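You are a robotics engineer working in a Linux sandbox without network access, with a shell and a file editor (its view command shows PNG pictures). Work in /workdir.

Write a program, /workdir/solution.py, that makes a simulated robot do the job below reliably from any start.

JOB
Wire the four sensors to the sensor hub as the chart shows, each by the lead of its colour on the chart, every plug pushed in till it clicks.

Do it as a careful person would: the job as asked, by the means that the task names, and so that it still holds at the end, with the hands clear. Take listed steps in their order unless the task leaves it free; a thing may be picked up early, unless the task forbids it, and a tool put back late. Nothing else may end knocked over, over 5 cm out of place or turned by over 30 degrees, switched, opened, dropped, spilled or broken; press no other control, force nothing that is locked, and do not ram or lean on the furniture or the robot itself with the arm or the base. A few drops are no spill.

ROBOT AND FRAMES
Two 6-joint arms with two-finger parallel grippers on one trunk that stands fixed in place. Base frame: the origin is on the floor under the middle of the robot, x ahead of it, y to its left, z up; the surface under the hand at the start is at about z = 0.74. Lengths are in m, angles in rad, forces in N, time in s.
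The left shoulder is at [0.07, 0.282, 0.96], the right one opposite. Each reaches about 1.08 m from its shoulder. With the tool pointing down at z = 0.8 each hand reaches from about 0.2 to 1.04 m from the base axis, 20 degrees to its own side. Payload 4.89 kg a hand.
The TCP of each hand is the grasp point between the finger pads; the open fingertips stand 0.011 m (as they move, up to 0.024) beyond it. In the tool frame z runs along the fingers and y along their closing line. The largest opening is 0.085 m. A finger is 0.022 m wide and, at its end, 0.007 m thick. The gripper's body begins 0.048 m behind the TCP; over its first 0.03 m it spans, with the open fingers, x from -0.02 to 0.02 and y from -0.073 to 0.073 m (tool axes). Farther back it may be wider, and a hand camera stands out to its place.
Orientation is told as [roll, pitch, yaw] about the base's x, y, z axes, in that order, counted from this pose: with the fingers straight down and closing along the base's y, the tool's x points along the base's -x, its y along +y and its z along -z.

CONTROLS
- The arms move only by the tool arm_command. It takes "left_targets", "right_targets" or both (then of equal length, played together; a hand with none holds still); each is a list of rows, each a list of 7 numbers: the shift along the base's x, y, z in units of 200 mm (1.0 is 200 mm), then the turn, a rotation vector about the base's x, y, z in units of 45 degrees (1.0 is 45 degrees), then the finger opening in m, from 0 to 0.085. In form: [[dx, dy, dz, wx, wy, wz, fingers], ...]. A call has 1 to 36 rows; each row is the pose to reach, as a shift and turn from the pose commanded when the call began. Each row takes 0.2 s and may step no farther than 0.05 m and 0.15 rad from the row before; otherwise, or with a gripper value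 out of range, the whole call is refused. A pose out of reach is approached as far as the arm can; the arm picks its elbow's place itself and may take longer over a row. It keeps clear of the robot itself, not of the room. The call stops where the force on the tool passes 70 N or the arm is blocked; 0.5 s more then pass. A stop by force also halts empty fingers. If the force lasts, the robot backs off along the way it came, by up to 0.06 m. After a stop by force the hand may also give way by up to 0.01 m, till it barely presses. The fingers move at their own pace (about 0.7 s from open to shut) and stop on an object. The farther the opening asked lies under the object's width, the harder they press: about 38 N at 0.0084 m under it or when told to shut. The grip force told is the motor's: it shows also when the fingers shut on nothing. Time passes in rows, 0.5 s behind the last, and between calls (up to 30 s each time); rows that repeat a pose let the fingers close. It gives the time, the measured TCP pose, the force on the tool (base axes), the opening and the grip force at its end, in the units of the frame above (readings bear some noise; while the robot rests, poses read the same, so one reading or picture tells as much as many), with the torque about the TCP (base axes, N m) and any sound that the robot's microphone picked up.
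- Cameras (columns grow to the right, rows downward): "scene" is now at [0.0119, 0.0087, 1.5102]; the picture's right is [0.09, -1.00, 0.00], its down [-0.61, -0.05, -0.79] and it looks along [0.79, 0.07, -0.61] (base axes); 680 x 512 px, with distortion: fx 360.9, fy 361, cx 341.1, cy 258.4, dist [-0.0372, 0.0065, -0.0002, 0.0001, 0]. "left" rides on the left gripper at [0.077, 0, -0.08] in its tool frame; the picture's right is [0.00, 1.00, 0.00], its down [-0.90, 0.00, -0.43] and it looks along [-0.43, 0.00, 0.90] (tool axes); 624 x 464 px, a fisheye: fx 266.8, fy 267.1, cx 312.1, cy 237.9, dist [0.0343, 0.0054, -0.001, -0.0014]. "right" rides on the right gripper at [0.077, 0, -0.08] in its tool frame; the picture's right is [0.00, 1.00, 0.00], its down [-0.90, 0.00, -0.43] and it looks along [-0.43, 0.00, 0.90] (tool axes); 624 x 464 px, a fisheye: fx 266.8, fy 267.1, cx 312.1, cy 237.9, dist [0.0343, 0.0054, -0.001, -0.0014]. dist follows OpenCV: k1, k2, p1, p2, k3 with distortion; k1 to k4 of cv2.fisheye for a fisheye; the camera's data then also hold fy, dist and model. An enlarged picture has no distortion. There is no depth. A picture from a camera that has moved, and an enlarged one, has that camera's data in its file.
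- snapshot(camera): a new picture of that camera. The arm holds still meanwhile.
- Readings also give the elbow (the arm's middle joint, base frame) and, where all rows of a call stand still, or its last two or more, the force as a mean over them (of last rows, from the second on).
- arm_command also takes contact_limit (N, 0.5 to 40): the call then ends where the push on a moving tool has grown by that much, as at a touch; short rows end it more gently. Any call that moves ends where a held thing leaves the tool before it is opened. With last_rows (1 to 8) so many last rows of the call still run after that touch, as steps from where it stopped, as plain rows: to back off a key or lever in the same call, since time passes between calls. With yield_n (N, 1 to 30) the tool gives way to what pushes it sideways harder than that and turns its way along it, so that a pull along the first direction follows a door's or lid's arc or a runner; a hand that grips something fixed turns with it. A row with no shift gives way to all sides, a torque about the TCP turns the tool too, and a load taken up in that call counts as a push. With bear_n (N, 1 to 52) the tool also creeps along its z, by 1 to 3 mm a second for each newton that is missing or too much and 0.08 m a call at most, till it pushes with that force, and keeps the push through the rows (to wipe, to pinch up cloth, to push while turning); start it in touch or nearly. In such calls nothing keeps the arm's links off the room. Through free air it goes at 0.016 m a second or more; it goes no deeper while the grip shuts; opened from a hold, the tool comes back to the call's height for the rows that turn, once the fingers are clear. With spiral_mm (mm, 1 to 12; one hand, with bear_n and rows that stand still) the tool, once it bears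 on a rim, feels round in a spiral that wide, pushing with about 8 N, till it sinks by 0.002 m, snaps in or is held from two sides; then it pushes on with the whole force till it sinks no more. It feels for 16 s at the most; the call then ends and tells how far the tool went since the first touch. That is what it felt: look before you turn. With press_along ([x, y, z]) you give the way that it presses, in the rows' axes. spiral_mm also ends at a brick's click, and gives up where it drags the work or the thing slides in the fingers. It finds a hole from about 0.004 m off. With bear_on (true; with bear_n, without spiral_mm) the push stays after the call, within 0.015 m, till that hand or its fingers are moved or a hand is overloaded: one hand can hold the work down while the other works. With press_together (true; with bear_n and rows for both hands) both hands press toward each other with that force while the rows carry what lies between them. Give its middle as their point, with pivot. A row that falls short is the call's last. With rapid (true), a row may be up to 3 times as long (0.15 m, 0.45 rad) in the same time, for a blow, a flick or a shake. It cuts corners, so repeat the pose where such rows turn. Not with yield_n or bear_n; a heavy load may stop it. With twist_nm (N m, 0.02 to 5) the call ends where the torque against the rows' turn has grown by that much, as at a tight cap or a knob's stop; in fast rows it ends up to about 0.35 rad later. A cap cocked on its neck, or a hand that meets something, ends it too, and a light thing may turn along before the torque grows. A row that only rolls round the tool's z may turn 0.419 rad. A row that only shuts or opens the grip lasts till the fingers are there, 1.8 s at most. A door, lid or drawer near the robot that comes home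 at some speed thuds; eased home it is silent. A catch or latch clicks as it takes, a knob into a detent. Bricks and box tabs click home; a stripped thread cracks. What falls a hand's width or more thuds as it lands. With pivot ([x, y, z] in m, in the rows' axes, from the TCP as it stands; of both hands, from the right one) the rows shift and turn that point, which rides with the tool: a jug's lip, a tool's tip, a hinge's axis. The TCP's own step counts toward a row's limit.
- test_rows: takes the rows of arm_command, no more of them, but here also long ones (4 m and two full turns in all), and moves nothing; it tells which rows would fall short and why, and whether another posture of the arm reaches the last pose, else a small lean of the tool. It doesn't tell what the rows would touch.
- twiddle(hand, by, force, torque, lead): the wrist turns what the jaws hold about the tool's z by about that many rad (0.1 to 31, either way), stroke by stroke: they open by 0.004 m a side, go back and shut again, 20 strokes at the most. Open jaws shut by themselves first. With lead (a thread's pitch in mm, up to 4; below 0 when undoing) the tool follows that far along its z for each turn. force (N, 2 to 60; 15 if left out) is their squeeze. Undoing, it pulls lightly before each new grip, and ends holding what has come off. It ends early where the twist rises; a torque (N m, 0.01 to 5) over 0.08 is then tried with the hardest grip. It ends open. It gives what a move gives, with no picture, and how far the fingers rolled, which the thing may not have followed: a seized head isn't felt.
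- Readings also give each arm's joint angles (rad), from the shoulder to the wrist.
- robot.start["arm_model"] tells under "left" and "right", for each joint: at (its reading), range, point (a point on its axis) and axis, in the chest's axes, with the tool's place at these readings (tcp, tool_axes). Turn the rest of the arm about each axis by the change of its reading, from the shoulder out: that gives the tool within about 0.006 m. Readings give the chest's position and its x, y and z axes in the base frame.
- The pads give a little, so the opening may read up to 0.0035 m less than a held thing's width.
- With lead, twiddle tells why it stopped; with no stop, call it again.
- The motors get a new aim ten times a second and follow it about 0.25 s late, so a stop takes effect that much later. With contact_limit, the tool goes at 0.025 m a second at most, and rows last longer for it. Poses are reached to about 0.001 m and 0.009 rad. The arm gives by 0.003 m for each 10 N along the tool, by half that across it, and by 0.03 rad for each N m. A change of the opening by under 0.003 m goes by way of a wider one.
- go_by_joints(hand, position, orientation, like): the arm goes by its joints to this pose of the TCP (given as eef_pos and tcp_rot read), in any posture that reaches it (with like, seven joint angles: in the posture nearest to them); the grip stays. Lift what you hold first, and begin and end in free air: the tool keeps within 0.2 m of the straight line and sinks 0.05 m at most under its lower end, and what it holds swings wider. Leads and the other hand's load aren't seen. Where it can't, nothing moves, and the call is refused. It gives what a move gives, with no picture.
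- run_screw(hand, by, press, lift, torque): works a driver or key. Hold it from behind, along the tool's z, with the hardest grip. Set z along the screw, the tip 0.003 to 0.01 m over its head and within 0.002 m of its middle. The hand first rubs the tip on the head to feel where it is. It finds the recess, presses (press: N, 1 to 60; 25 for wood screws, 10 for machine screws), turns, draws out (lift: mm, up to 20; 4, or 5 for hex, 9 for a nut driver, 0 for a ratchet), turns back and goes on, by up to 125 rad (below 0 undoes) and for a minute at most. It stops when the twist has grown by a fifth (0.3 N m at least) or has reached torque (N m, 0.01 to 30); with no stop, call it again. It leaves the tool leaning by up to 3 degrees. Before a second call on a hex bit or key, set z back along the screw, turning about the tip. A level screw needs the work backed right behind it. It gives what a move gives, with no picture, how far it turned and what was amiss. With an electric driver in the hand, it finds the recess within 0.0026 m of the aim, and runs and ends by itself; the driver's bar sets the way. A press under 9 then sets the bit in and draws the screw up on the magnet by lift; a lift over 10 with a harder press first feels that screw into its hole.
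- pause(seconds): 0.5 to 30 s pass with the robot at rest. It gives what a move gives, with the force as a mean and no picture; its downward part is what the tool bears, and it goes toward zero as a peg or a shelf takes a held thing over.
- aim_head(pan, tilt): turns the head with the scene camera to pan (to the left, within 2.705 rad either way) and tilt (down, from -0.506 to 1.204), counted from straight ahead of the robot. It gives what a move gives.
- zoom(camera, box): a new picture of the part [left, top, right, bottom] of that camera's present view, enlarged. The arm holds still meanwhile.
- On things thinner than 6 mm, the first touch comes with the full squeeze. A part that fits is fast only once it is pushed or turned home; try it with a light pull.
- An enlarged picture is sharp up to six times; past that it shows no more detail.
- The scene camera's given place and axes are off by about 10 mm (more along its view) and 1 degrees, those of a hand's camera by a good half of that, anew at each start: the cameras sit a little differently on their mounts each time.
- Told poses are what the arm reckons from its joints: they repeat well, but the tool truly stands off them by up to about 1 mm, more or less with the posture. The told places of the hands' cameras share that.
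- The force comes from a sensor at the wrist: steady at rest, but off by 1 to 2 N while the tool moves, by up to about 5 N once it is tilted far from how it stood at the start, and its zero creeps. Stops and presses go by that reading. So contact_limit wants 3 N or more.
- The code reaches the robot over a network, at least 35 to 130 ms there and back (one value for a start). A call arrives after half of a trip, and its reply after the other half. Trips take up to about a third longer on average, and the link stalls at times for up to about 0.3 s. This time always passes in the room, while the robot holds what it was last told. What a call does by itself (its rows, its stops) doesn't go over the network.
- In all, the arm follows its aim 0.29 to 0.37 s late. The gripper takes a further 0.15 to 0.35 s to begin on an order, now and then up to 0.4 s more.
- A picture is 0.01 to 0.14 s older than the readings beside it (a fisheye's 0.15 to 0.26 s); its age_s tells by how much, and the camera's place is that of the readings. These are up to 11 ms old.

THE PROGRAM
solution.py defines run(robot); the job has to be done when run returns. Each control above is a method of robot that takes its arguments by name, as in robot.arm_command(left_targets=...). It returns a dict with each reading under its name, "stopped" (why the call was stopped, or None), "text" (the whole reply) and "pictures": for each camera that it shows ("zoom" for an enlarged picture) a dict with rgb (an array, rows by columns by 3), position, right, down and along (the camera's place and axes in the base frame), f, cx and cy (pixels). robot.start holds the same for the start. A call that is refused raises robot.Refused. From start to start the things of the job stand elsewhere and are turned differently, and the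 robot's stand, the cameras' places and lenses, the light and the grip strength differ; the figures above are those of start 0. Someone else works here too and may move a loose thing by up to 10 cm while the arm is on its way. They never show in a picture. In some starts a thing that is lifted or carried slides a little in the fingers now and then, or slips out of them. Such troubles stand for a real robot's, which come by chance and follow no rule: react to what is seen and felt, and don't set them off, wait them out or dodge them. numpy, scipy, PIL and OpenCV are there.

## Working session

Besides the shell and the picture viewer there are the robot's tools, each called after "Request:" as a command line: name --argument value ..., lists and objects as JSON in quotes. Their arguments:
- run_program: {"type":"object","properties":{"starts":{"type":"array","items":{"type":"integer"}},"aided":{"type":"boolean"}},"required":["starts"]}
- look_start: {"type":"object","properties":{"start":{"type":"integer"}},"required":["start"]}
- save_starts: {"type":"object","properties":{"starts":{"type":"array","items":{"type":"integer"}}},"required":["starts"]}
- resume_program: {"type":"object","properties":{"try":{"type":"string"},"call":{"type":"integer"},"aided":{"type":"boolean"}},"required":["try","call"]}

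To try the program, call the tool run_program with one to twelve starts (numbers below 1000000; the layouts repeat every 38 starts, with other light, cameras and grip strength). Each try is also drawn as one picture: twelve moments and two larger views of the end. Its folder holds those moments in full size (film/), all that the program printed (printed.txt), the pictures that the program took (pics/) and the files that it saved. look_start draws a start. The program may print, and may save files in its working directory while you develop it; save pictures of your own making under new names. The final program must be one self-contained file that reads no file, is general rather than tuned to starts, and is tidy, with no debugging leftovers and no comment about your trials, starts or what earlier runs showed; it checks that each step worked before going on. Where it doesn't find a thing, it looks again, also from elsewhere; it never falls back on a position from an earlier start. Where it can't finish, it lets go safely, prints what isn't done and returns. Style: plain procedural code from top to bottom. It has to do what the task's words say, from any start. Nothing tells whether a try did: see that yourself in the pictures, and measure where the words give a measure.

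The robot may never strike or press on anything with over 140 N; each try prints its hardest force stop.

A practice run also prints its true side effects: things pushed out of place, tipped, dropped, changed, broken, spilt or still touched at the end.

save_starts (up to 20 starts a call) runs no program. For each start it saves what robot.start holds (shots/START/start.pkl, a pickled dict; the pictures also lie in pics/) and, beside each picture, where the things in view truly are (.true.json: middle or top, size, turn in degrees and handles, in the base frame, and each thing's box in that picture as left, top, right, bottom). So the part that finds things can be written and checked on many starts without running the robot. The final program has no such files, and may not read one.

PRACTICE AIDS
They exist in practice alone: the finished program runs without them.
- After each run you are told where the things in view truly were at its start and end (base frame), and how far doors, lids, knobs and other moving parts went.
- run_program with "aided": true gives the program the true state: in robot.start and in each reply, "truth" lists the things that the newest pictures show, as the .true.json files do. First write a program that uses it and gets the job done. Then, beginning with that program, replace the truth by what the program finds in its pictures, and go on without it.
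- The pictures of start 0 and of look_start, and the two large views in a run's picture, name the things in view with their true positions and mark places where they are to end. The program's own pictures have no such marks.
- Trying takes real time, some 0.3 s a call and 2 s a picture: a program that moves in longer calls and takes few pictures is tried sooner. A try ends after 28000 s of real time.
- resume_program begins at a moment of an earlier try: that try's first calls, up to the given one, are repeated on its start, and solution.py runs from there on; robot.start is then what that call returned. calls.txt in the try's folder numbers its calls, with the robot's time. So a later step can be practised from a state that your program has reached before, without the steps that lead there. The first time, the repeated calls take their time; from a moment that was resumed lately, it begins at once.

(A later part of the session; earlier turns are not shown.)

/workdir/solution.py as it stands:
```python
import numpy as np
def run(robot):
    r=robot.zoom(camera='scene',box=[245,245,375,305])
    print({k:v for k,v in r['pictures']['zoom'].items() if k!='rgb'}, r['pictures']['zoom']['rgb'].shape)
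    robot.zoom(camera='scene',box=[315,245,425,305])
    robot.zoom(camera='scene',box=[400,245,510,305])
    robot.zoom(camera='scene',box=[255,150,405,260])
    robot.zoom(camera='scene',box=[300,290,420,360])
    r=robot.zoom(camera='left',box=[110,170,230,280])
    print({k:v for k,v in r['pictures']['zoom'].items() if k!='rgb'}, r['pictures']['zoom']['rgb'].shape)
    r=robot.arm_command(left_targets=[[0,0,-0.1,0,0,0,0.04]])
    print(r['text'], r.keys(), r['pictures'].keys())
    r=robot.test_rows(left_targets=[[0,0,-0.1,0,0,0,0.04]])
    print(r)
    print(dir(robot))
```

```bash
cd /workdir; ls -R runs/004_start0; head -c 3500 runs/004_start0/printed.txt; cat runs/004_start0/calls.txt
```

```text
runs/004_start0:
calls.txt
film
film.png
pics
printed.txt
solution.py

runs/004_start0/film:
00_0s.png
01_0s.png
02_0s.png
03_0s.png
04_0s.png
05_0s.png
06_2s.png
07_2s.png
08_2s.png
09_2s.png
10_2s.png
11_2s.png

runs/004_start0/pics:
000_left.json
000_left.png
000_right.json
000_right.png
000_scene.json
000_scene.png
001_zoom.json
001_zoom.png
002_zoom.json
002_zoom.png
003_zoom.json
003_zoom.png
004_zoom.json
004_zoom.png
005_zoom.json
005_zoom.png
006_zoom.json
006_zoom.png
{'position': array([0.0119, 0.0087, 1.5102]), 'right': array([ 0.0883, -0.9961,  0.    ]), 'down': array([-0.6118, -0.0542, -0.7891]), 'along': array([ 0.786 ,  0.0697, -0.6142]), 'f': 1883.3, 'cx': 502.8, 'cy': 169.5, 'age_s': 0.135} (513, 680, 3)
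{'position': array([0.5429, 0.3247, 1.1312]), 'right': array([2.1e-03, 1.0e+00, 4.0e-04]), 'down': array([ 0.9026, -0.0021,  0.4304]), 'along': array([ 4.304e-01, -5.000e-04, -9.026e-01]), 'f': 1001.1, 'cx': 941.2, 'cy': 373.4, 'age_s': 0.229} (624, 624, 3)
time_s: 1.9
left_eef_pos: [0.6198, 0.3251, 1.0317]
left_tcp_rot: [0.0, 0.002, 0.0]
left_wrist_force: [-0.2, -0.1, 0.2]
left_moment: [0.02, -0.03, 0.01]
left_opening: 0.0404
left_finger_force: 0.1
left_joint angles: [-0.07, 0.176, 0.0, 1.663, 1.838, 1.571, -0.072]
left_elbow: [0.1348, 0.418, 1.378]
right_eef_pos: [0.5669, -0.2112, 1.1143]
right_tcp_rot: [0.001, 0.0, -0.002]
right_wrist_force: [0.2, -0.2, -0.1]
right_moment: [0.02, 0.03, 0.0]
right_opening: 0.0852
right_finger_force: 0.0
right_joint angles: [0.143, 0.096, 0.0, 1.545, 1.639, 1.569, 0.145]
right_elbow: [0.099, -0.4071, 1.3828]
left joints allow a turn about the tool's z of: [2.967, -3.142]
chest position: [0.0, -0.0001, 0.96]
chest axes: [[1.0, 0.0, 0.0], [0.0, 1.0, 0.0], [0.0, 0.0, 1.0]]
head pan, tilt: [0.089, 0.661] dict_keys(['stopped', 'text', 'time_s', 'left_eef_pos', 'left_tcp_rot', 'left_wrist_force', 'left_moment', 'left_opening', 'left_finger_force', 'left_joint angles', 'left_elbow', 'right_eef_pos', 'right_tcp_rot', 'right_wrist_force', 'right_moment', 'right_opening', 'right_finger_force', 'right_joint angles', 'right_elbow', "left joints allow a turn about the tool's z of", 'chest position', 'chest axes', 'head pan, tilt', 'truth', 'pictures']) dict_keys([])
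{'stopped': None, 'text': 'every row is in reach', 'every row is in reach': '', 'truth': [{'name': 'yellow lead', 'centre': [0.647, -0.268, 0.743], 'corners': [[0.639, -0.373, 0.742], [0.681, -0.366, 0.742], [0.66, -0.152, 0.748], [0.613, -0.14, 0.748]], 'top_z': 0.748}, {'name': 'yellow plug', 'centre': [0.61, -0.117, 0.748], 'size': [0.016, 0.015, 0.05], 'yaw': 24.0, 'tilt': 90, 'foot_top_z': [0.74, 0.756]}, {'name': 'yellow plug', 'centre': [0.658, -0.129, 0.748], 'size': [0.016, 0.015, 0.05], 'yaw': 6.0, 'tilt': 90, 'foot_top_z': [0.74, 0.756]}, {'name': 'green lead', 'centre': [0.638, 0.184, 0.743], 'corners': [[0.62, 0.053, 0.748], [0.666, 0.069, 0.748], [0.656, 0.29, 0.742], [0.611, 0.285, 0.742]], 'top_z': 0.748}, {'name': 'green plug', 'centre': [0.621, 0.03, 0.748], 'size': [0.016, 0.015, 0.05], 'yaw': 179.0, 'tilt': 90, 'foot_top_z': [0.74, 0.756]}, {'name': 'green plug', 'centre': [0.667, 0.046, 0.748], 'size': [0.016, 0.015, 0.05], 'yaw': 3.0, 'tilt': 90, 'foot_top_z': [0.74, 0.756]}, {'name': 'red lead', 'centre': [0.739, -0.173, 0.743], 'corners': [[0.749, -0.276, 0.742], [0.792, -0.26, 0.742], [0.727, -0.056, 0.748], [0.678, -0.055, 0.748]], 'top_z': 0.748}, {'name': 'red plug', 'centre': [0.671, -0.033, 0.748], 'size': [0.016, 0.015, 0.05], 'yaw': 19.0, 'tilt': 90, 'foot_top_z': [0.74, 0.756]}, {'name': 'red plug', 'centre': [0.72, -0.034, 0.748], 'size': [0.016, 0.015, 0.05], 'yaw': 19.0, 'tilt': 90, 'foot_top_z': [0.74, 0.756]}, {'name': 'blue lead', 'centre': [0.7, 0.28, 0.743], 'corners': [[0.719, 0.148, 0.748], [0.756, 0.177, 0.748], [0.682, 0.386, 0.742], [0.649, 0.373, 0.742]], 'top_z': 0.748}, {'name': 'blue plug', 'centre': [0.725, 0.126, 0.748], 'size': [0.016, 0.015, 0.05], 'yaw': 1 0.1 s zoom
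2 0.2 s zoom
3 0.2 s zoom
4 0.3 s zoom
5 0.4 s zoom
6 0.5 s zoom
7 1.9 s arm_command
8 1.9 s test_rows
```

View /workdir/runs/004_start0/pics/001_zoom.png

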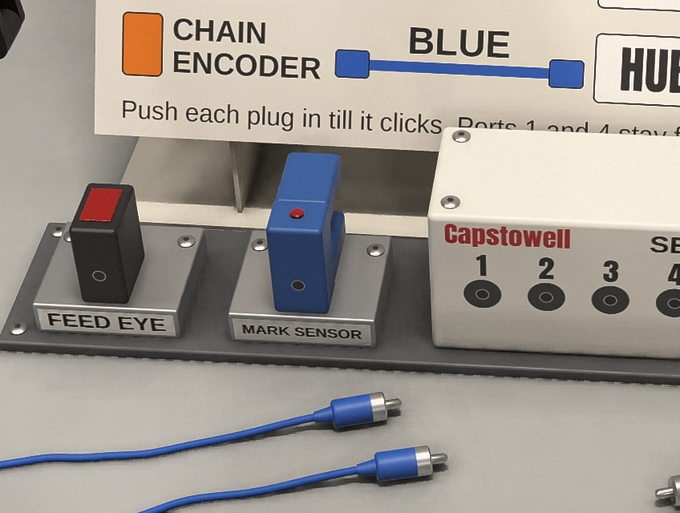

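View /workdir/runs/004_start0/pics/002_zoom.png

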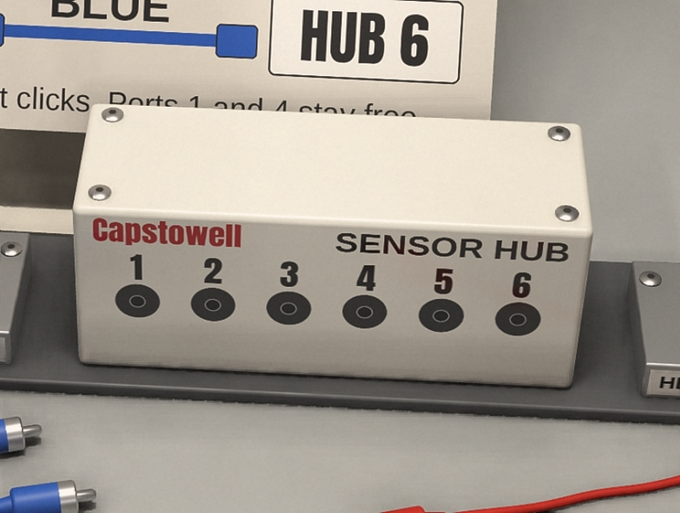

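View /workdir/runs/004_start0/pics/003_zoom.png

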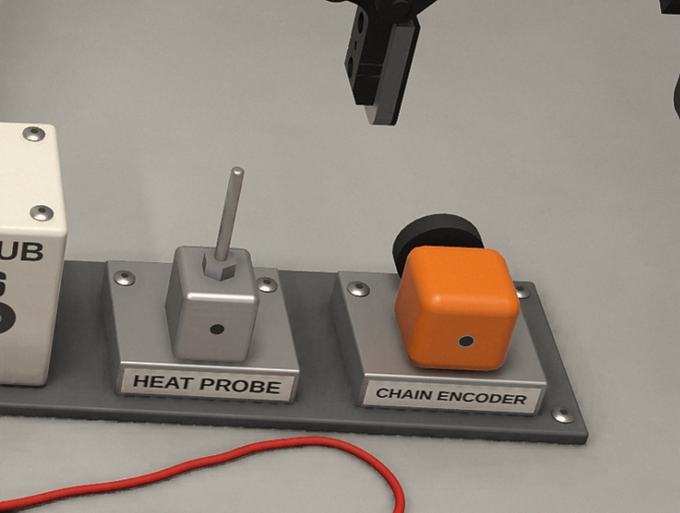

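View /workdir/runs/004_start0/pics/004_zoom.png

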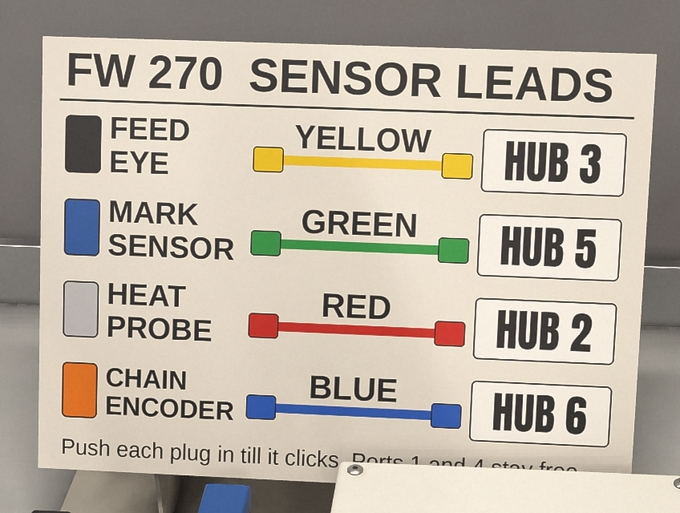

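View /workdir/runs/004_start0/pics/005_zoom.png

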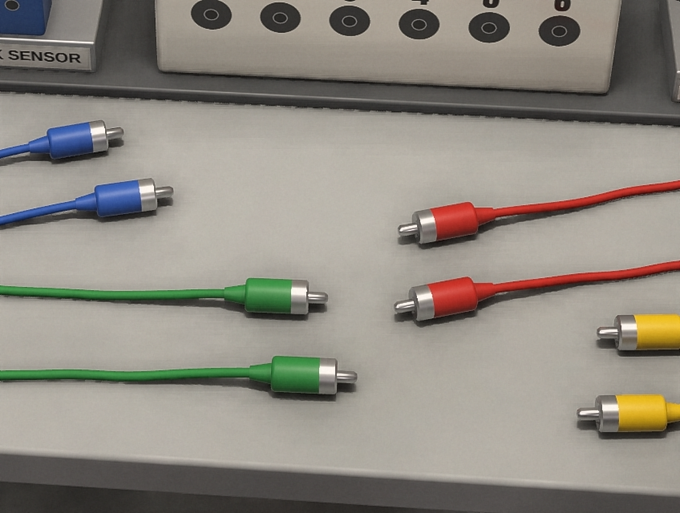

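View /workdir/runs/004_start0/pics/006_zoom.png

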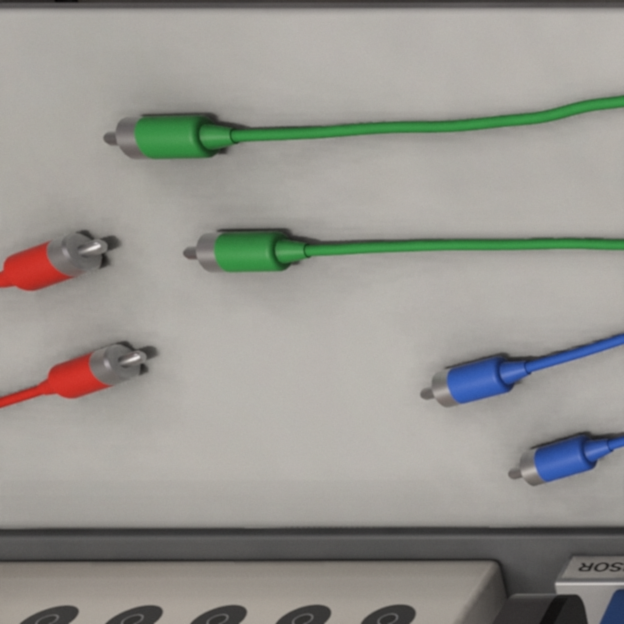

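View /workdir/runs/004_start0/film.png

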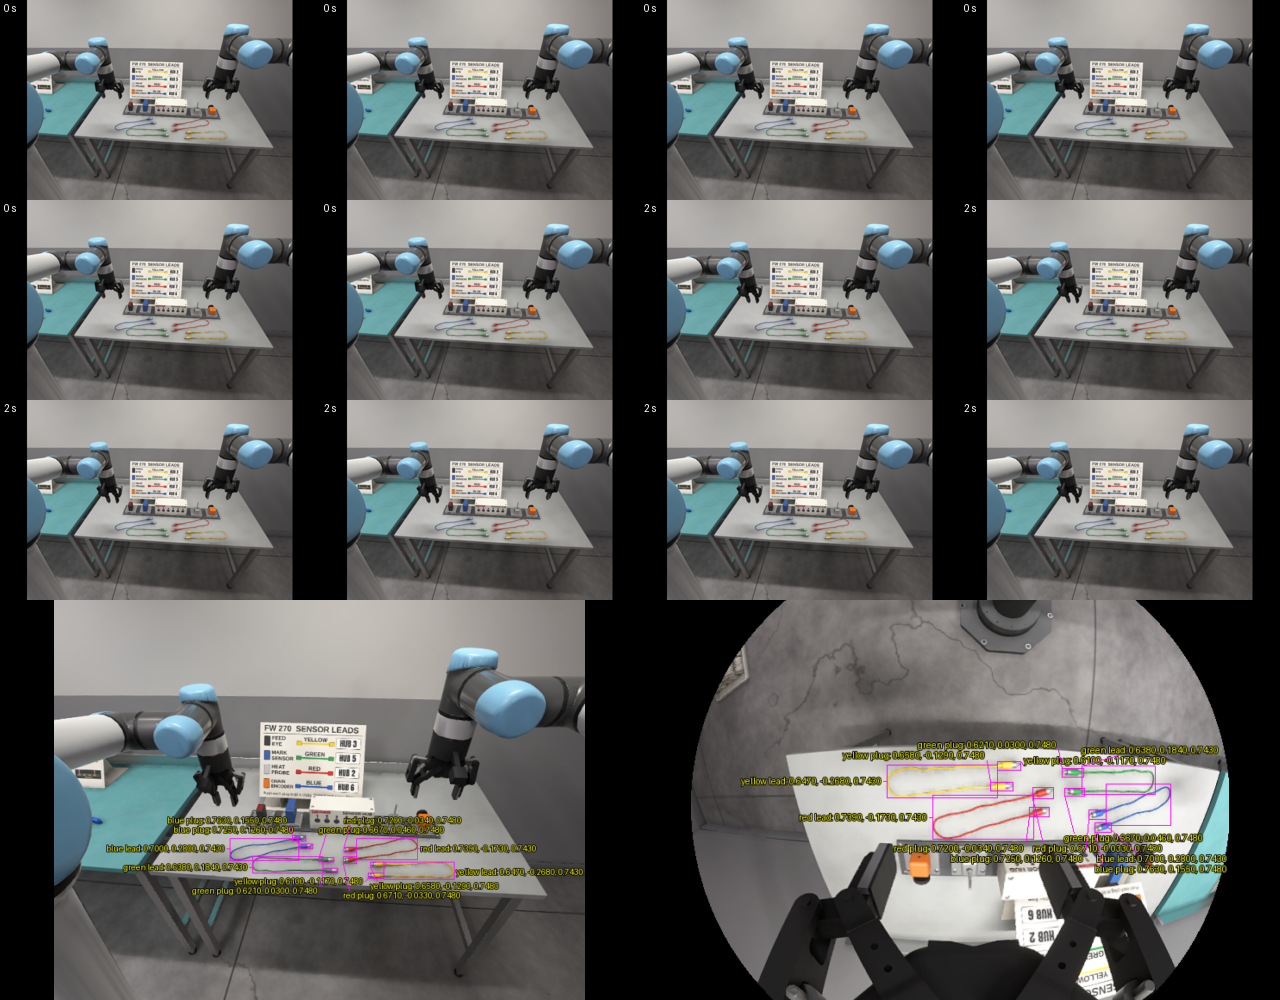

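```bash
cd /workdir; cat > dev/common.py <<'E'
import json, cv2, numpy as np, glob, os
def load(path):
    path=path.replace('.png','').replace('.json','')
    p=json.load(open(path+'.json'))
    for k in ('position','right','down','along','dist'):
        if k in p: p[k]=np.array(p[k],float)
    p['rgb']=cv2.imread(path+'.png')[...,::-1].copy()
    return p
def ray(p,u,v):
    d=p['right']*(u-p['cx'])/p['f']+p['down']*(v-p['cy'])/p['f']+p['along']
    return d/np.linalg.norm(d)
def onz(p,u,v,z):
    d=ray(p,u,v); return p['position']+d*(z-p['position'][2])/d[2]
def sheet(paths,out,cols=3,w=600,rot=False,labels=None):
    ims=[]
    for k,f in enumerate(paths):
        im=cv2.imread(f) if isinstance(f,str) else f
        if rot: im=im[::-1,::-1]
        im=cv2.resize(im,(w,int(im.shape[0]*w/im.shape[1])),interpolation=cv2.INTER_AREA)
        im=np.ascontiguousarray(im)
        cv2.putText(im,labels[k] if labels else (os.path.basename(f)[:-4] if isinstance(f,str) else str(k)),(4,18),0,0.6,(255,0,255),2)
        ims.append(im)
    h=max(i.shape[0] for i in ims)
    ims=[np.vstack([i,np.zeros((h-i.shape[0],w,3),np.uint8)]) for i in ims]
    while len(ims)%cols: ims.append(ims[0]*0)
    cv2.imwrite(out,np.vstack([np.hstack(ims[k:k+cols]) for k in range(0,len(ims),cols)]))
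E
cd dev; python3 -c "
from common import *
p=load('../runs/004_start0/pics/002_zoom')
print(onz(p,80,362,0.748),onz(p,573,386,0.748))
p=load('../runs/004_start0/pics/003_zoom')
print(onz(p,586,443,0.74))
p=load('../runs/004_start0/pics/001_zoom')
print(onz(p,0,352,0.74))
p=load('../runs/004_start0/pics/005_zoom')
print(onz(p,277,296,0.748),onz(p,305,375,0.748))
"
```

```text
[0.81563497 0.12065711 0.748     ] [ 0.82000027 -0.12287053  0.748     ]
[ 0.81008937 -0.38308905  0.74      ]
[0.79600875 0.37712971 0.74      ]
[0.66329121 0.04505796 0.748     ] [0.61726256 0.0287396  0.748     ]
```

```bash
cd /workdir; cat > dev/lib0.py <<'E'
import numpy as np, cv2, pickle
from scipy.spatial.transform import Rotation
R0=np.diag([-1.,1,-1])
S={}
def rot(rpy): return Rotation.from_euler('xyz',rpy).as_matrix()@R0
def rotd(r,p,y): return rot(np.radians([r,p,y]))
def note(r):
    if 'left_eef_pos' in r: S['r']=r
    return r
def pose(h):
    r=S['r']; return np.array(r[h+'_eef_pos']),rot(r[h+'_tcp_rot'])
def rows_to(h,pts,grip,step=0.04,turn=0.13):
    p0,Ra=pose(h); out=[]; pp,Rp=p0,Ra
    for p,R in pts:
        p=np.array(p,float)
        w=Rotation.from_matrix(R@Rp.T).as_rotvec()
        n=max(1,int(np.ceil(max(np.linalg.norm(p-pp)/step,np.linalg.norm(w)/turn))))
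        for k in range(1,n+1):
            q=pp+(p-pp)*k/n; Q=Rotation.from_rotvec(w*k/n).as_matrix()@Rp
            out.append(list((q-p0)/0.2)+list(Rotation.from_matrix(Q@Ra.T).as_rotvec()/(np.pi/4))+[grip])
        pp,Rp=p,R
    return out
def move(robot,h,p,R,grip,step=0.04,hold=1,**kw):
    rows=rows_to(h,[(p,R)],grip,step)
    rows+=[rows[-1]]*hold
    r=note(robot.arm_command(**{h+'_targets':rows[:36]},**kw))
    if r['stopped']: print('stopped',r['stopped'])
    return r
def proj(p,X):
    d=np.asarray(X,float)-p['position']; x,y,z=d@p['right'],d@p['down'],d@p['along']
    if p.get('model')=='fisheye':
        r=np.hypot(x,y)+1e-12; t=np.arctan2(r,z); k=p['dist']
        s=t*(1+k[0]*t**2+k[1]*t**4+k[2]*t**6+k[3]*t**8)/r; x,y=x*s,y*s
    else:
        x,y=x/z,y/z
        if p.get('model')=='radial':
            k=p['dist']; r2=x*x+y*y; s=1+k[0]*r2+k[1]*r2**2; x,y=x*s,y*s
    return np.stack([p['cx']+p['f']*x,p['cy']+p.get('fy',p['f'])*y],-1)
def zoom_at(robot,cam,X,half,base=None):
    base=base or robot.snapshot(camera=cam)['pictures'][cam]
    u,v=proj(base,X); H,W=base['rgb'].shape[:2]
    u=np.clip(u,half,W-half-1); v=np.clip(v,half,H-half-1)
    return robot.zoom(camera=cam,box=[int(u-half),int(v-half),int(u+half),int(v+half)])['pictures']['zoom']
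E
cat > dev/e1.py <<'E'
def run(robot):
    note(robot.start)
    move(robot,'right',[0.45,-0.5,1.1],rotd(0,0,0),0.085)
    log=[]
    for (p,e) in [([0.70,0.25,0.85],(0,-30,0)),([0.70,0.10,0.83],(0,-30,-20)),([0.72,0.0,0.83],(0,-20,0)),([0.70,-0.12,0.85],(0,-30,20)),([0.70,-0.25,0.85],(0,-30,0)),([0.78,-0.2,0.98],(0,0,0)),([0.78,0.0,0.98],(0,0,-30)),([0.78,0.22,0.98],(0,0,20))]:
        r=move(robot,'left',p,rotd(*e),0.085,hold=2)
        print(p,e,r['left_eef_pos'],r['left_tcp_rot'],r['left_joint angles'],r['time_s'])
        r=robot.snapshot(camera='left'); b=r['pictures']['left']
        print(r.keys())
        for dy in (-0.09,0.09):
            z=zoom_at(robot,'left',[0.83,p[1]+dy,0.79],75,b)
    move(robot,'left',[0.6,0.12,0.95],rotd(0,0,90),0.03)
    move(robot,'right',[0.6,-0.22,0.98],rotd(60,0,0)@Rotation.from_rotvec([0,0,np.pi/2]).as_matrix(),0.085)
    robot.snapshot(camera='right')
    robot.snapshot(camera='scene')
E
cat dev/lib0.py dev/e1.py > solution.py
```

```text
(no output)
```

Request:
run_program --starts '[0]'

```text
start 0: the program ran to its end; ended at 27 s after 37 calls; force stops 0; side effects: none; picture: runs/005_start0/film.png
truly, at the start (base frame, m): yellow lead middle [0.647, -0.268, 0.743]; yellow plug middle [0.61, -0.117, 0.748], turned 24.0 degrees; yellow plug middle [0.658, -0.129, 0.748], turned 6.0 degrees; green lead middle [0.638, 0.184, 0.743]; green plug middle [0.621, 0.03, 0.748], turned 179.0 degrees; green plug middle [0.667, 0.046, 0.748], turned 3.0 degrees; red lead middle [0.739, -0.173, 0.743]; red plug middle [0.671, -0.033, 0.748], turned 19.0 degrees; red plug middle [0.72, -0.034, 0.748], turned 19.0 degrees; blue lead middle [0.7, 0.28, 0.743]; blue plug middle [0.725, 0.126, 0.748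], turned -166.0 degrees; blue plug middle [0.763, 0.155, 0.748], turned 18.0 degrees
truly, at the end (base frame, m): yellow lead middle [0.647, -0.268, 0.743]; yellow plug middle [0.61, -0.117, 0.748], turned 24.0 degrees; yellow plug middle [0.658, -0.129, 0.748], turned 6.0 degrees; green lead middle [0.638, 0.184, 0.743]; green plug middle [0.621, 0.03, 0.748], turned 179.0 degrees; green plug middle [0.667, 0.046, 0.748], turned 3.0 degrees; red lead middle [0.739, -0.173, 0.743]; red plug middle [0.671, -0.033, 0.748], turned 19.0 degrees; red plug middle [0.72, -0.034, 0.748], turned 19.0 degrees; blue lead middle [0.7, 0.28, 0.743]; blue plug middle [0.725, 0.126, 0.748], turned -166.0 degrees; blue plug middle [0.763, 0.155, 0.748], turned 18.0 degrees; wiring chart middle [1.022, 0.13, 0.903], turned -91.0 degrees
[0.7, 0.25, 0.85] (0, -30, 0) [0.6998, 0.2501, 0.8501] [0.0, -0.52, 0.002] [0.068, 0.524, 0.0, 1.99, 3.033, 1.606, 0.061] 4.7
dict_keys(['stopped', 'text', 'taken', 'pictures'])
[0.7, 0.1, 0.83] (0, -30, -20) [0.6997, 0.0999, 0.8295] [0.002, -0.521, -0.349] [0.26, 0.642, 0.0, 1.843, 3.005, 1.527, -0.079] 6.8
dict_keys(['stopped', 'text', 'taken', 'pictures'])
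[0.72, 0.0, 0.83] (0, -20, 0) [0.72, -0.0, 0.8304] [-0.002, -0.356, -0.002] [0.44, 0.768, 0.0, 1.463, 2.557, 1.717, 0.414] 8.6
dict_keys(['stopped', 'text', 'taken', 'pictures'])
[0.7, -0.12, 0.85] (0, -30, 20) [0.6998, -0.1201, 0.8498] [0.0, -0.522, 0.347] [0.663, 0.908, 0.0, 1.173, 2.379, 2.007, 0.944] 10.7
dict_keys(['stopped', 'text', 'taken', 'pictures'])
[0.7, -0.25, 0.85] (0, -30, 0) [0.7004, -0.2494, 0.8504] [0.0, -0.522, 0.004] [0.752, 1.091, 0.0, 0.833, 2.32, 1.92, 0.686] 12.7
dict_keys(['stopped', 'text', 'taken', 'pictures'])
[0.78, -0.2, 0.98] (0, 0, 0) [0.7492, -0.2183, 0.93] [-0.007, -0.204, 0.007] [0.634, 1.318, 0.0, 0.04, 1.525, 1.686, 0.63] 14.5
dict_keys(['stopped', 'text', 'taken', 'pictures'])
[0.78, 0.0, 0.98] (0, 0, -30) [0.7795, 0.0003, 0.9801] [0.005, -0.003, -0.531] [0.368, 0.888, 0.0, 0.7, 1.59, 1.576, -0.162] 17.0
dict_keys(['stopped', 'text', 'taken', 'pictures'])
[0.78, 0.22, 0.98] (0, 0, 20) [0.7799, 0.2201, 0.9801] [-0.004, 0.002, 0.354] [0.089, 0.634, 0.0, 1.145, 1.778, 1.567, 0.443] 19.6
dict_keys(['stopped', 'text', 'taken', 'pictures'])
```

```bash
cd /workdir/dev; ls ../runs/005_start0/pics/*.png | xargs -n1 basename | tr '\n' ' '; python3 -c "
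from common import *
fs=sorted(glob.glob('../runs/005_start0/pics/*.png'))[3:]
sheet(fs[:12],'../v/a.png',3,600,rot=True)
sheet(fs[12:],'../v/b.png',3,600,rot=True)
"
```

```text
000_left.png 000_right.png 000_scene.png 003_left.png 004_zoom.png 005_zoom.png 008_left.png 009_zoom.png 010_zoom.png 012_left.png 013_zoom.png 014_zoom.png 016_left.png 017_zoom.png 018_zoom.png 021_left.png 022_zoom.png 023_zoom.png 025_left.png 026_zoom.png 027_zoom.png 029_left.png 030_zoom.png 031_zoom.png 034_left.png 035_zoom.png 036_zoom.png 040_right.png 041_scene.png 
```

View /workdir/v/a.png

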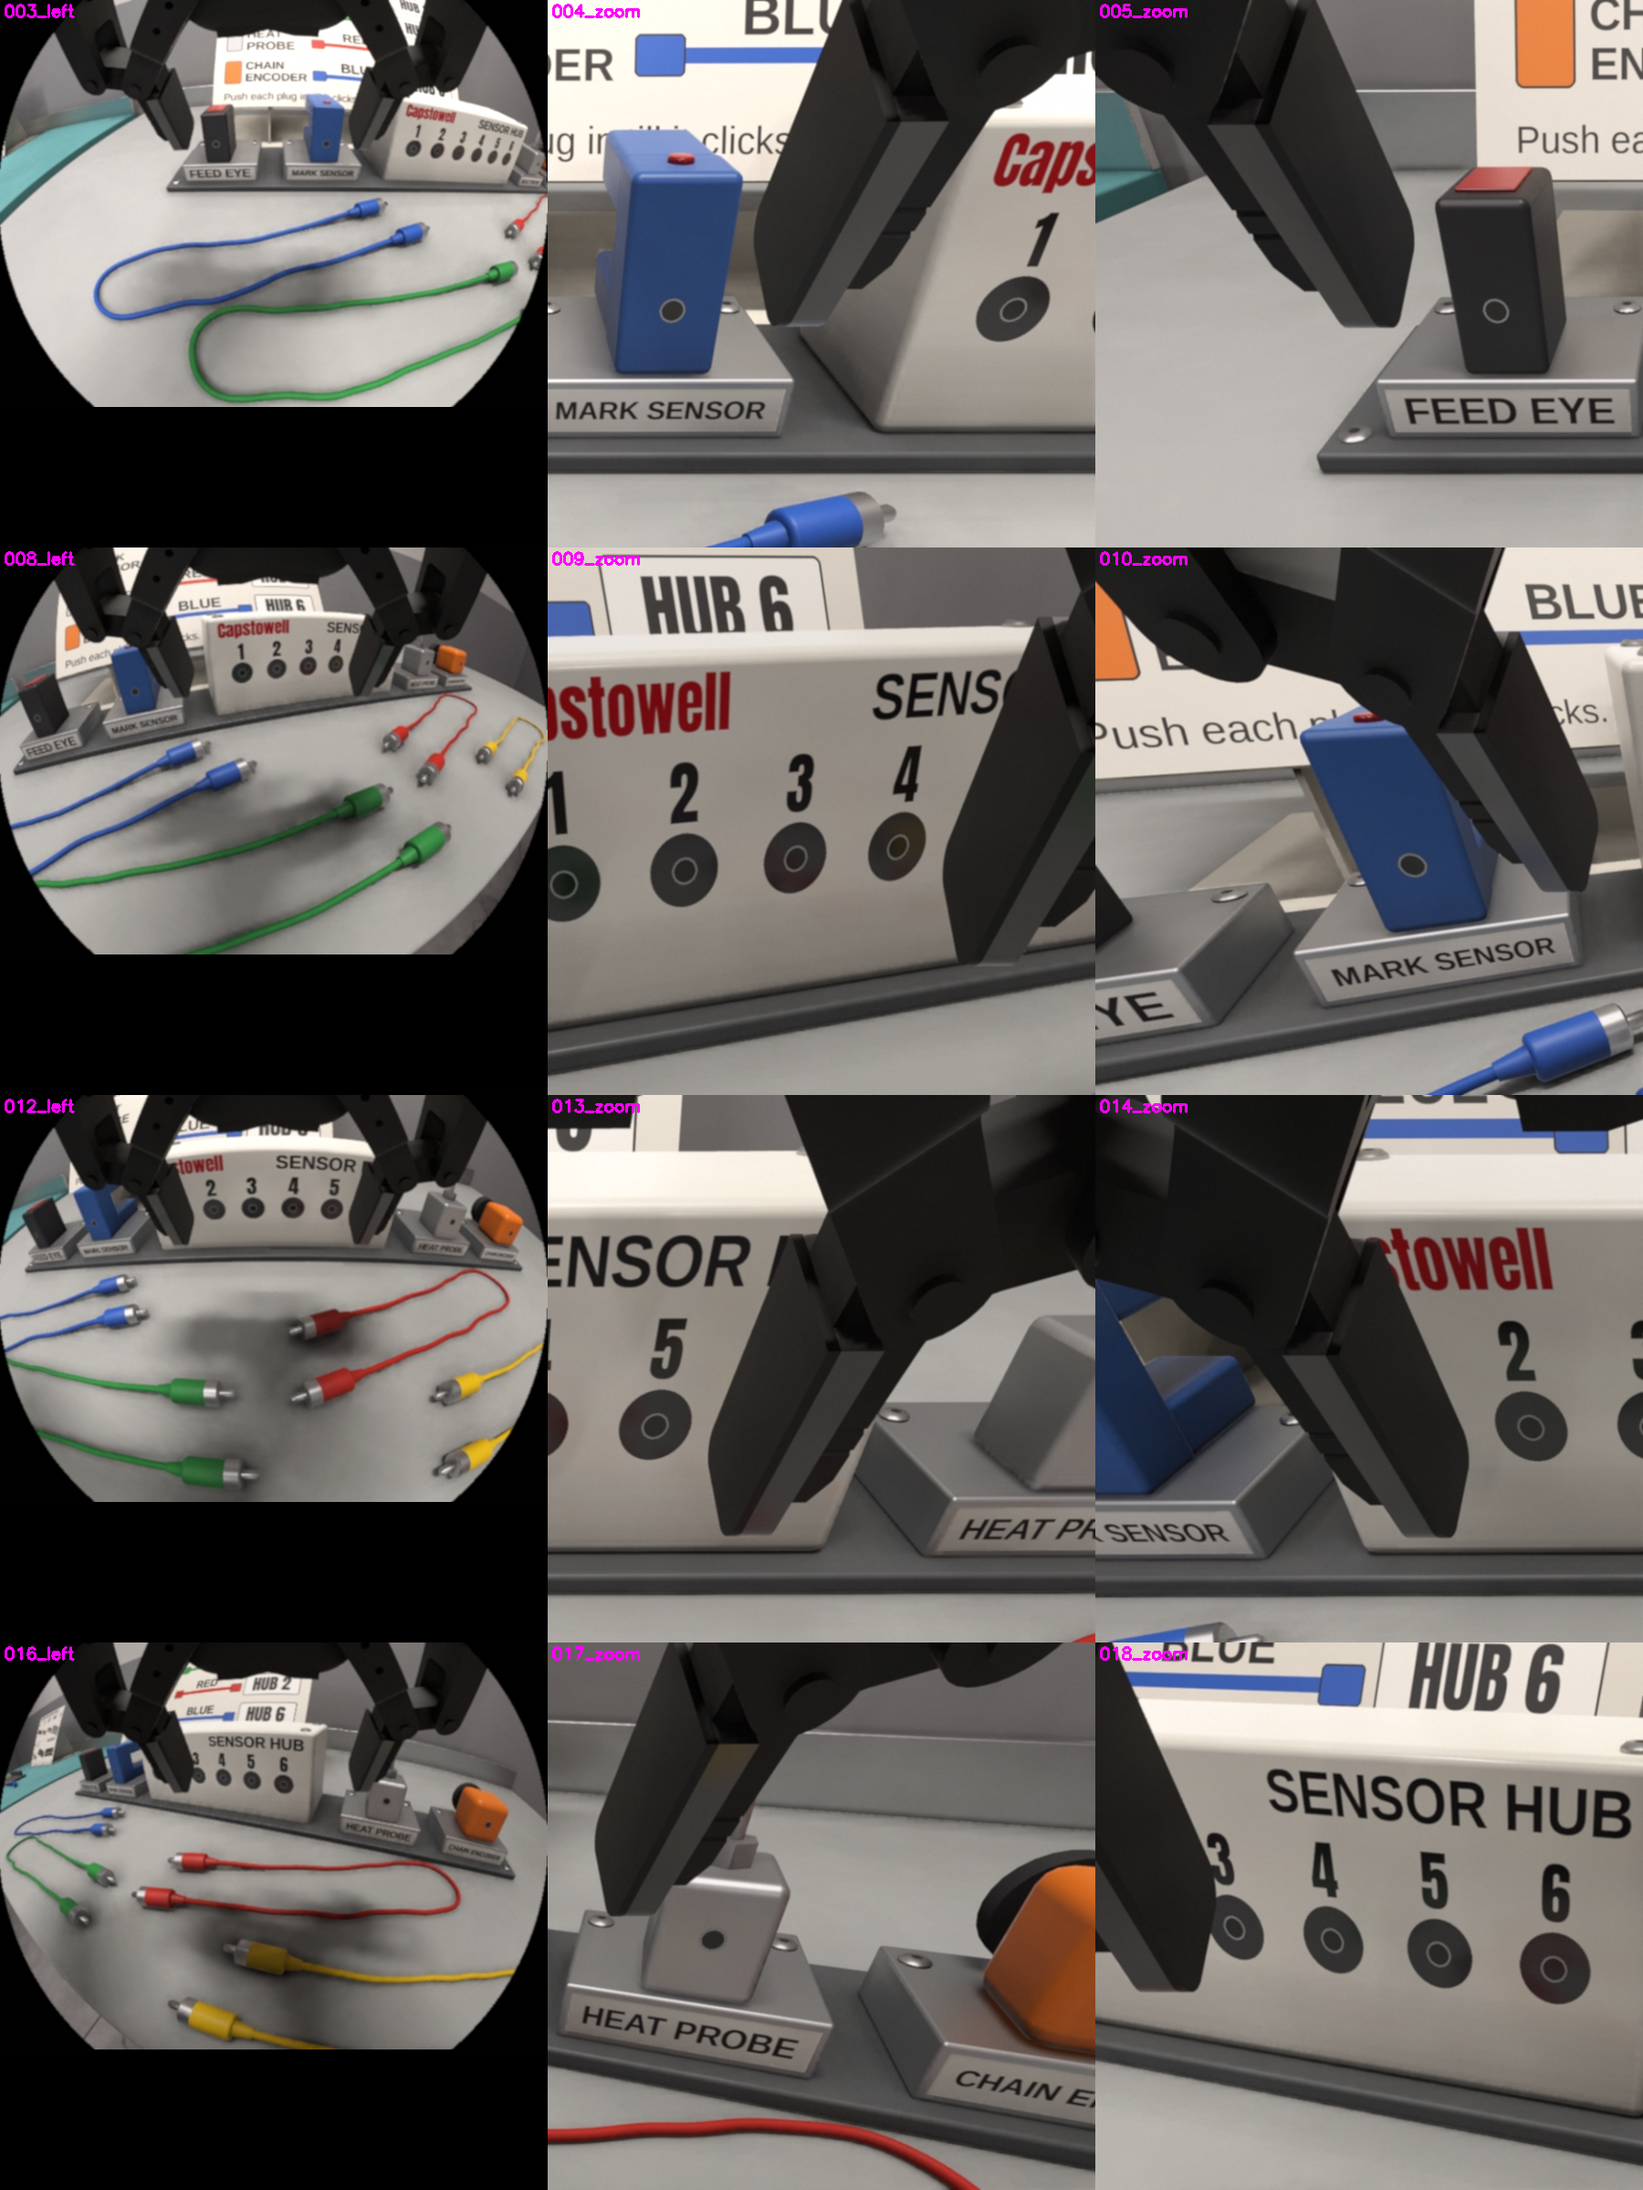

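View /workdir/v/b.png

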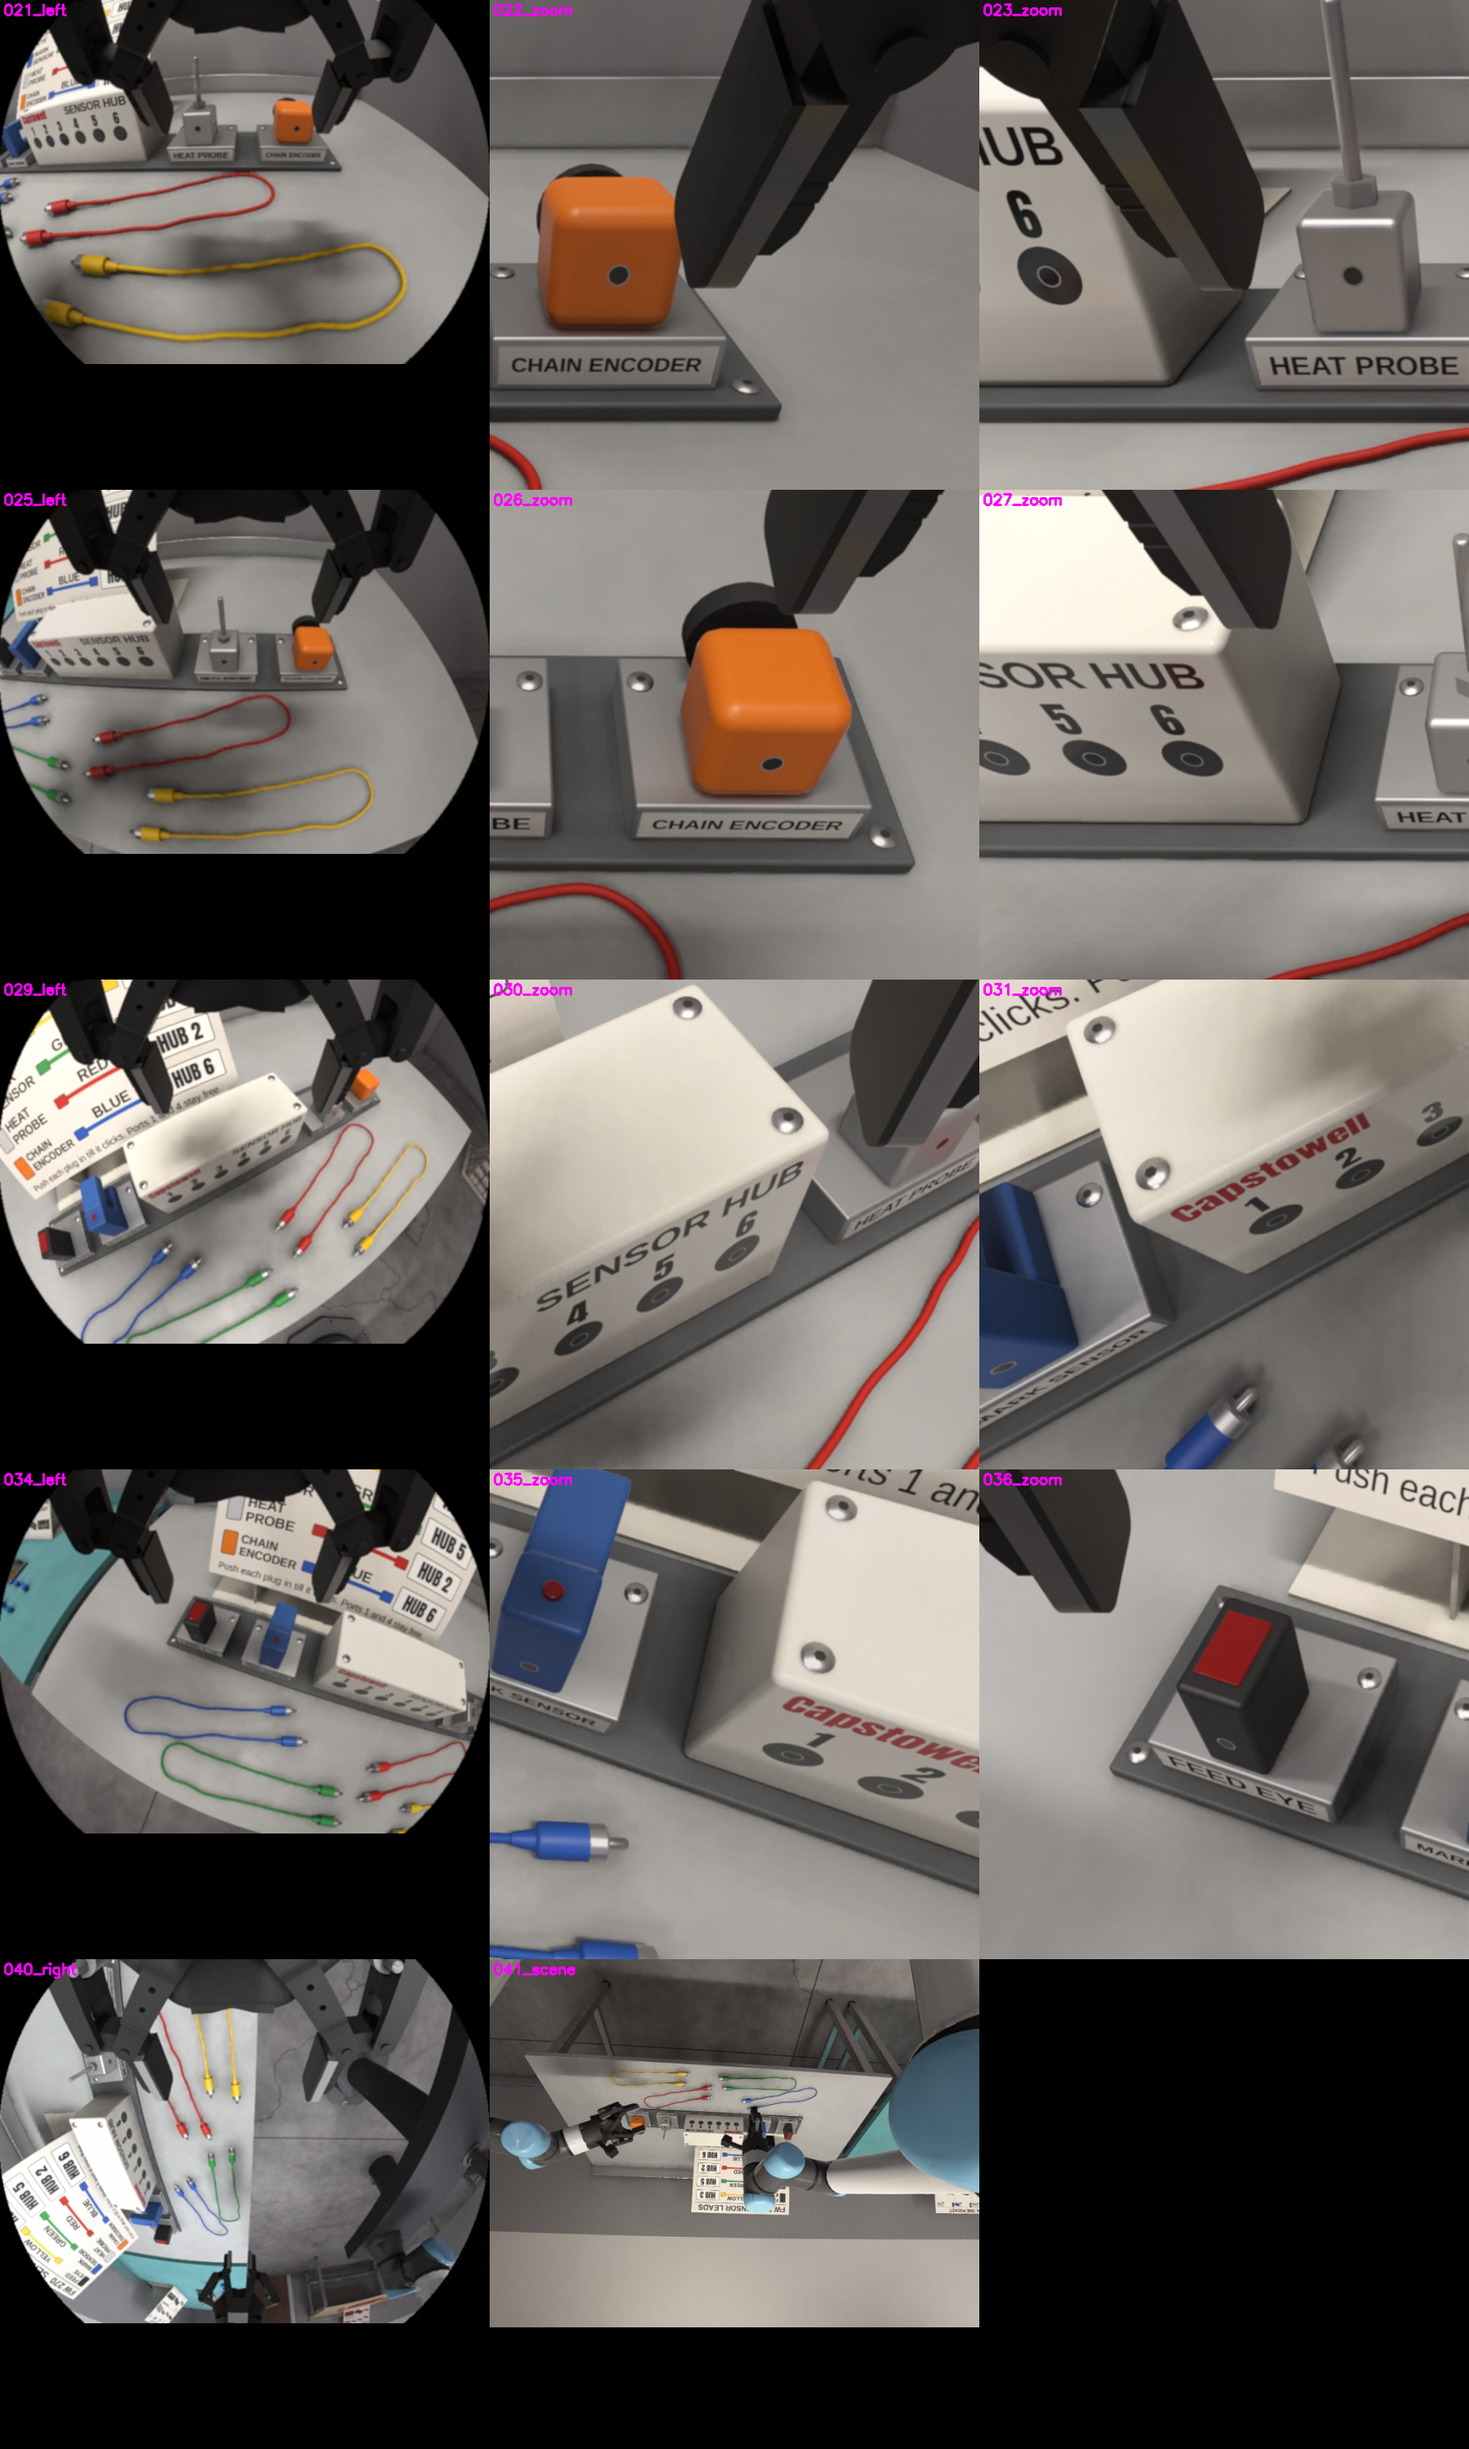

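```bash
cd /workdir/dev; cat > tri.py <<'E'
from common import *
exec(open('lib0.py').read())
from scipy.optimize import least_squares
D='../runs/005_start0/pics/'
def A(n,x,y): # sheet a
    s=624/553; return (n,623-((x%553)*s),623-((y%553)*s))
def B(n,x,y):
    t=1484/3; s=624/t; return (n,623-((x%t)*s),623-((y%t)*s))
obs={'mark':[A(4,679,313),A(10,1426,873),B(31,1014,1381),B(35,535,1684)],
'feed':[A(5,1510,313),B(36,1238,1761)],
'h1':[A(4,1023,312),A(9,569,893),B(31,1288,1232),B(35,801,1772)],
'h2':[A(9,691,879),A(14,1546,1441),B(31,1374,1186),B(35,899,1806)],
'h3':[A(9,803,866),A(18,1246,1946),B(31,1454,1141)],
'h4':[A(9,906,855),A(18,1346,1959),B(30,584,1352),B(27,1011,766)],
'h5':[A(13,661,1439),A(18,1453,1973),B(27,1105,766),B(30,666,1308)],
'h6':[A(18,1569,1988),B(23,1060,278),B(27,1204,766),B(30,744,1266)],
'heat':[A(17,720,1959),B(23,1366,279),B(30,952,1155)],
'chain':[B(22,624,278),B(26,780,771)],
'hubTR':[B(30,836,1145),B(27,1240,655)],
'hubTL':[B(31,1140,1228),B(35,783,1698),A(14,1200,1200)][:2],
'hubTLb':[B(31,1077,1033),B(35,815,1492)],
'hubBL':[B(31,1258,1287),B(35,692,1772),A(4,890,436)],
'hubBR':[B(30,780,1290),B(27,1320,831),B(23,1185,389)],
'plateR':[B(22,788,410),B(26,924,872)],
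'plateL':[A(5,1331,461),B(36,1122,1786)],
'markLED':[A(4,687,160),B(35,558,1606),A(10,1380,724)],
'feedtop':[A(5,1467,194),B(36,1205,1692)],
'chaintop':[B(22,617,195),B(26,787,712)],
'blockchainTL':[B(22,500,341),B(26,632,815)],
'blockchainTR':[B(22,733,341),B(26,880,814)],
}
P={}
def pic(n):
    if n not in P: P[n]=load(D+'%03d_zoom'%n)
    return P[n]
X={}
for k,o in obs.items():
    f=lambda x:np.concatenate([proj(pic(n),x)-[u,v] for n,u,v in o])
    r=least_squares(f,[0.83,pic(o[0][0])['position'][1],0.79]); X[k]=r.x
    print(k,r.x.round(4),np.abs(r.fun).max().round(1))
E
python3 tri.py
```

```text
mark [0.8185 0.1937 0.7926] 10.1
feed [0.817  0.3096 0.7945] 0.4
h1 [0.8182 0.0895 0.7935] 8.5
h2 [0.8179 0.0537 0.7933] 9.1
h3 [0.8171 0.017  0.7948] 3.0
h4 [ 0.8176 -0.0195  0.7938] 6.8
h5 [ 0.8173 -0.0543  0.794 ] 3.8
h6 [ 0.8175 -0.0906  0.794 ] 6.3
heat [ 0.8169 -0.1947  0.7944] 3.9
chain [ 0.8156 -0.3086  0.7954] 2.7
hubTR [ 0.8204 -0.1208  0.8441] 0.8
hubTL [0.8224 0.1187 0.8406] 5.6
hubTLb [0.9099 0.119  0.8363] 1.3
hubBL [0.8197 0.1176 0.749 ] 6.2
hubBR [ 0.8182 -0.1207  0.7497] 6.4
plateR [ 0.805  -0.3721  0.7499] 2.5
plateL [0.8072 0.3727 0.7479] 0.0
markLED [0.8321 0.1951 0.8344] 5.9
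feedtop [0.8243 0.3184 0.8272] 0.6
chaintop [ 0.8167 -0.3029  0.8222] 1.7
blockchainTL [ 0.8151 -0.2656  0.7716] 10.9
blockchainTR [ 0.8149 -0.3502  0.7724] 3.0
```

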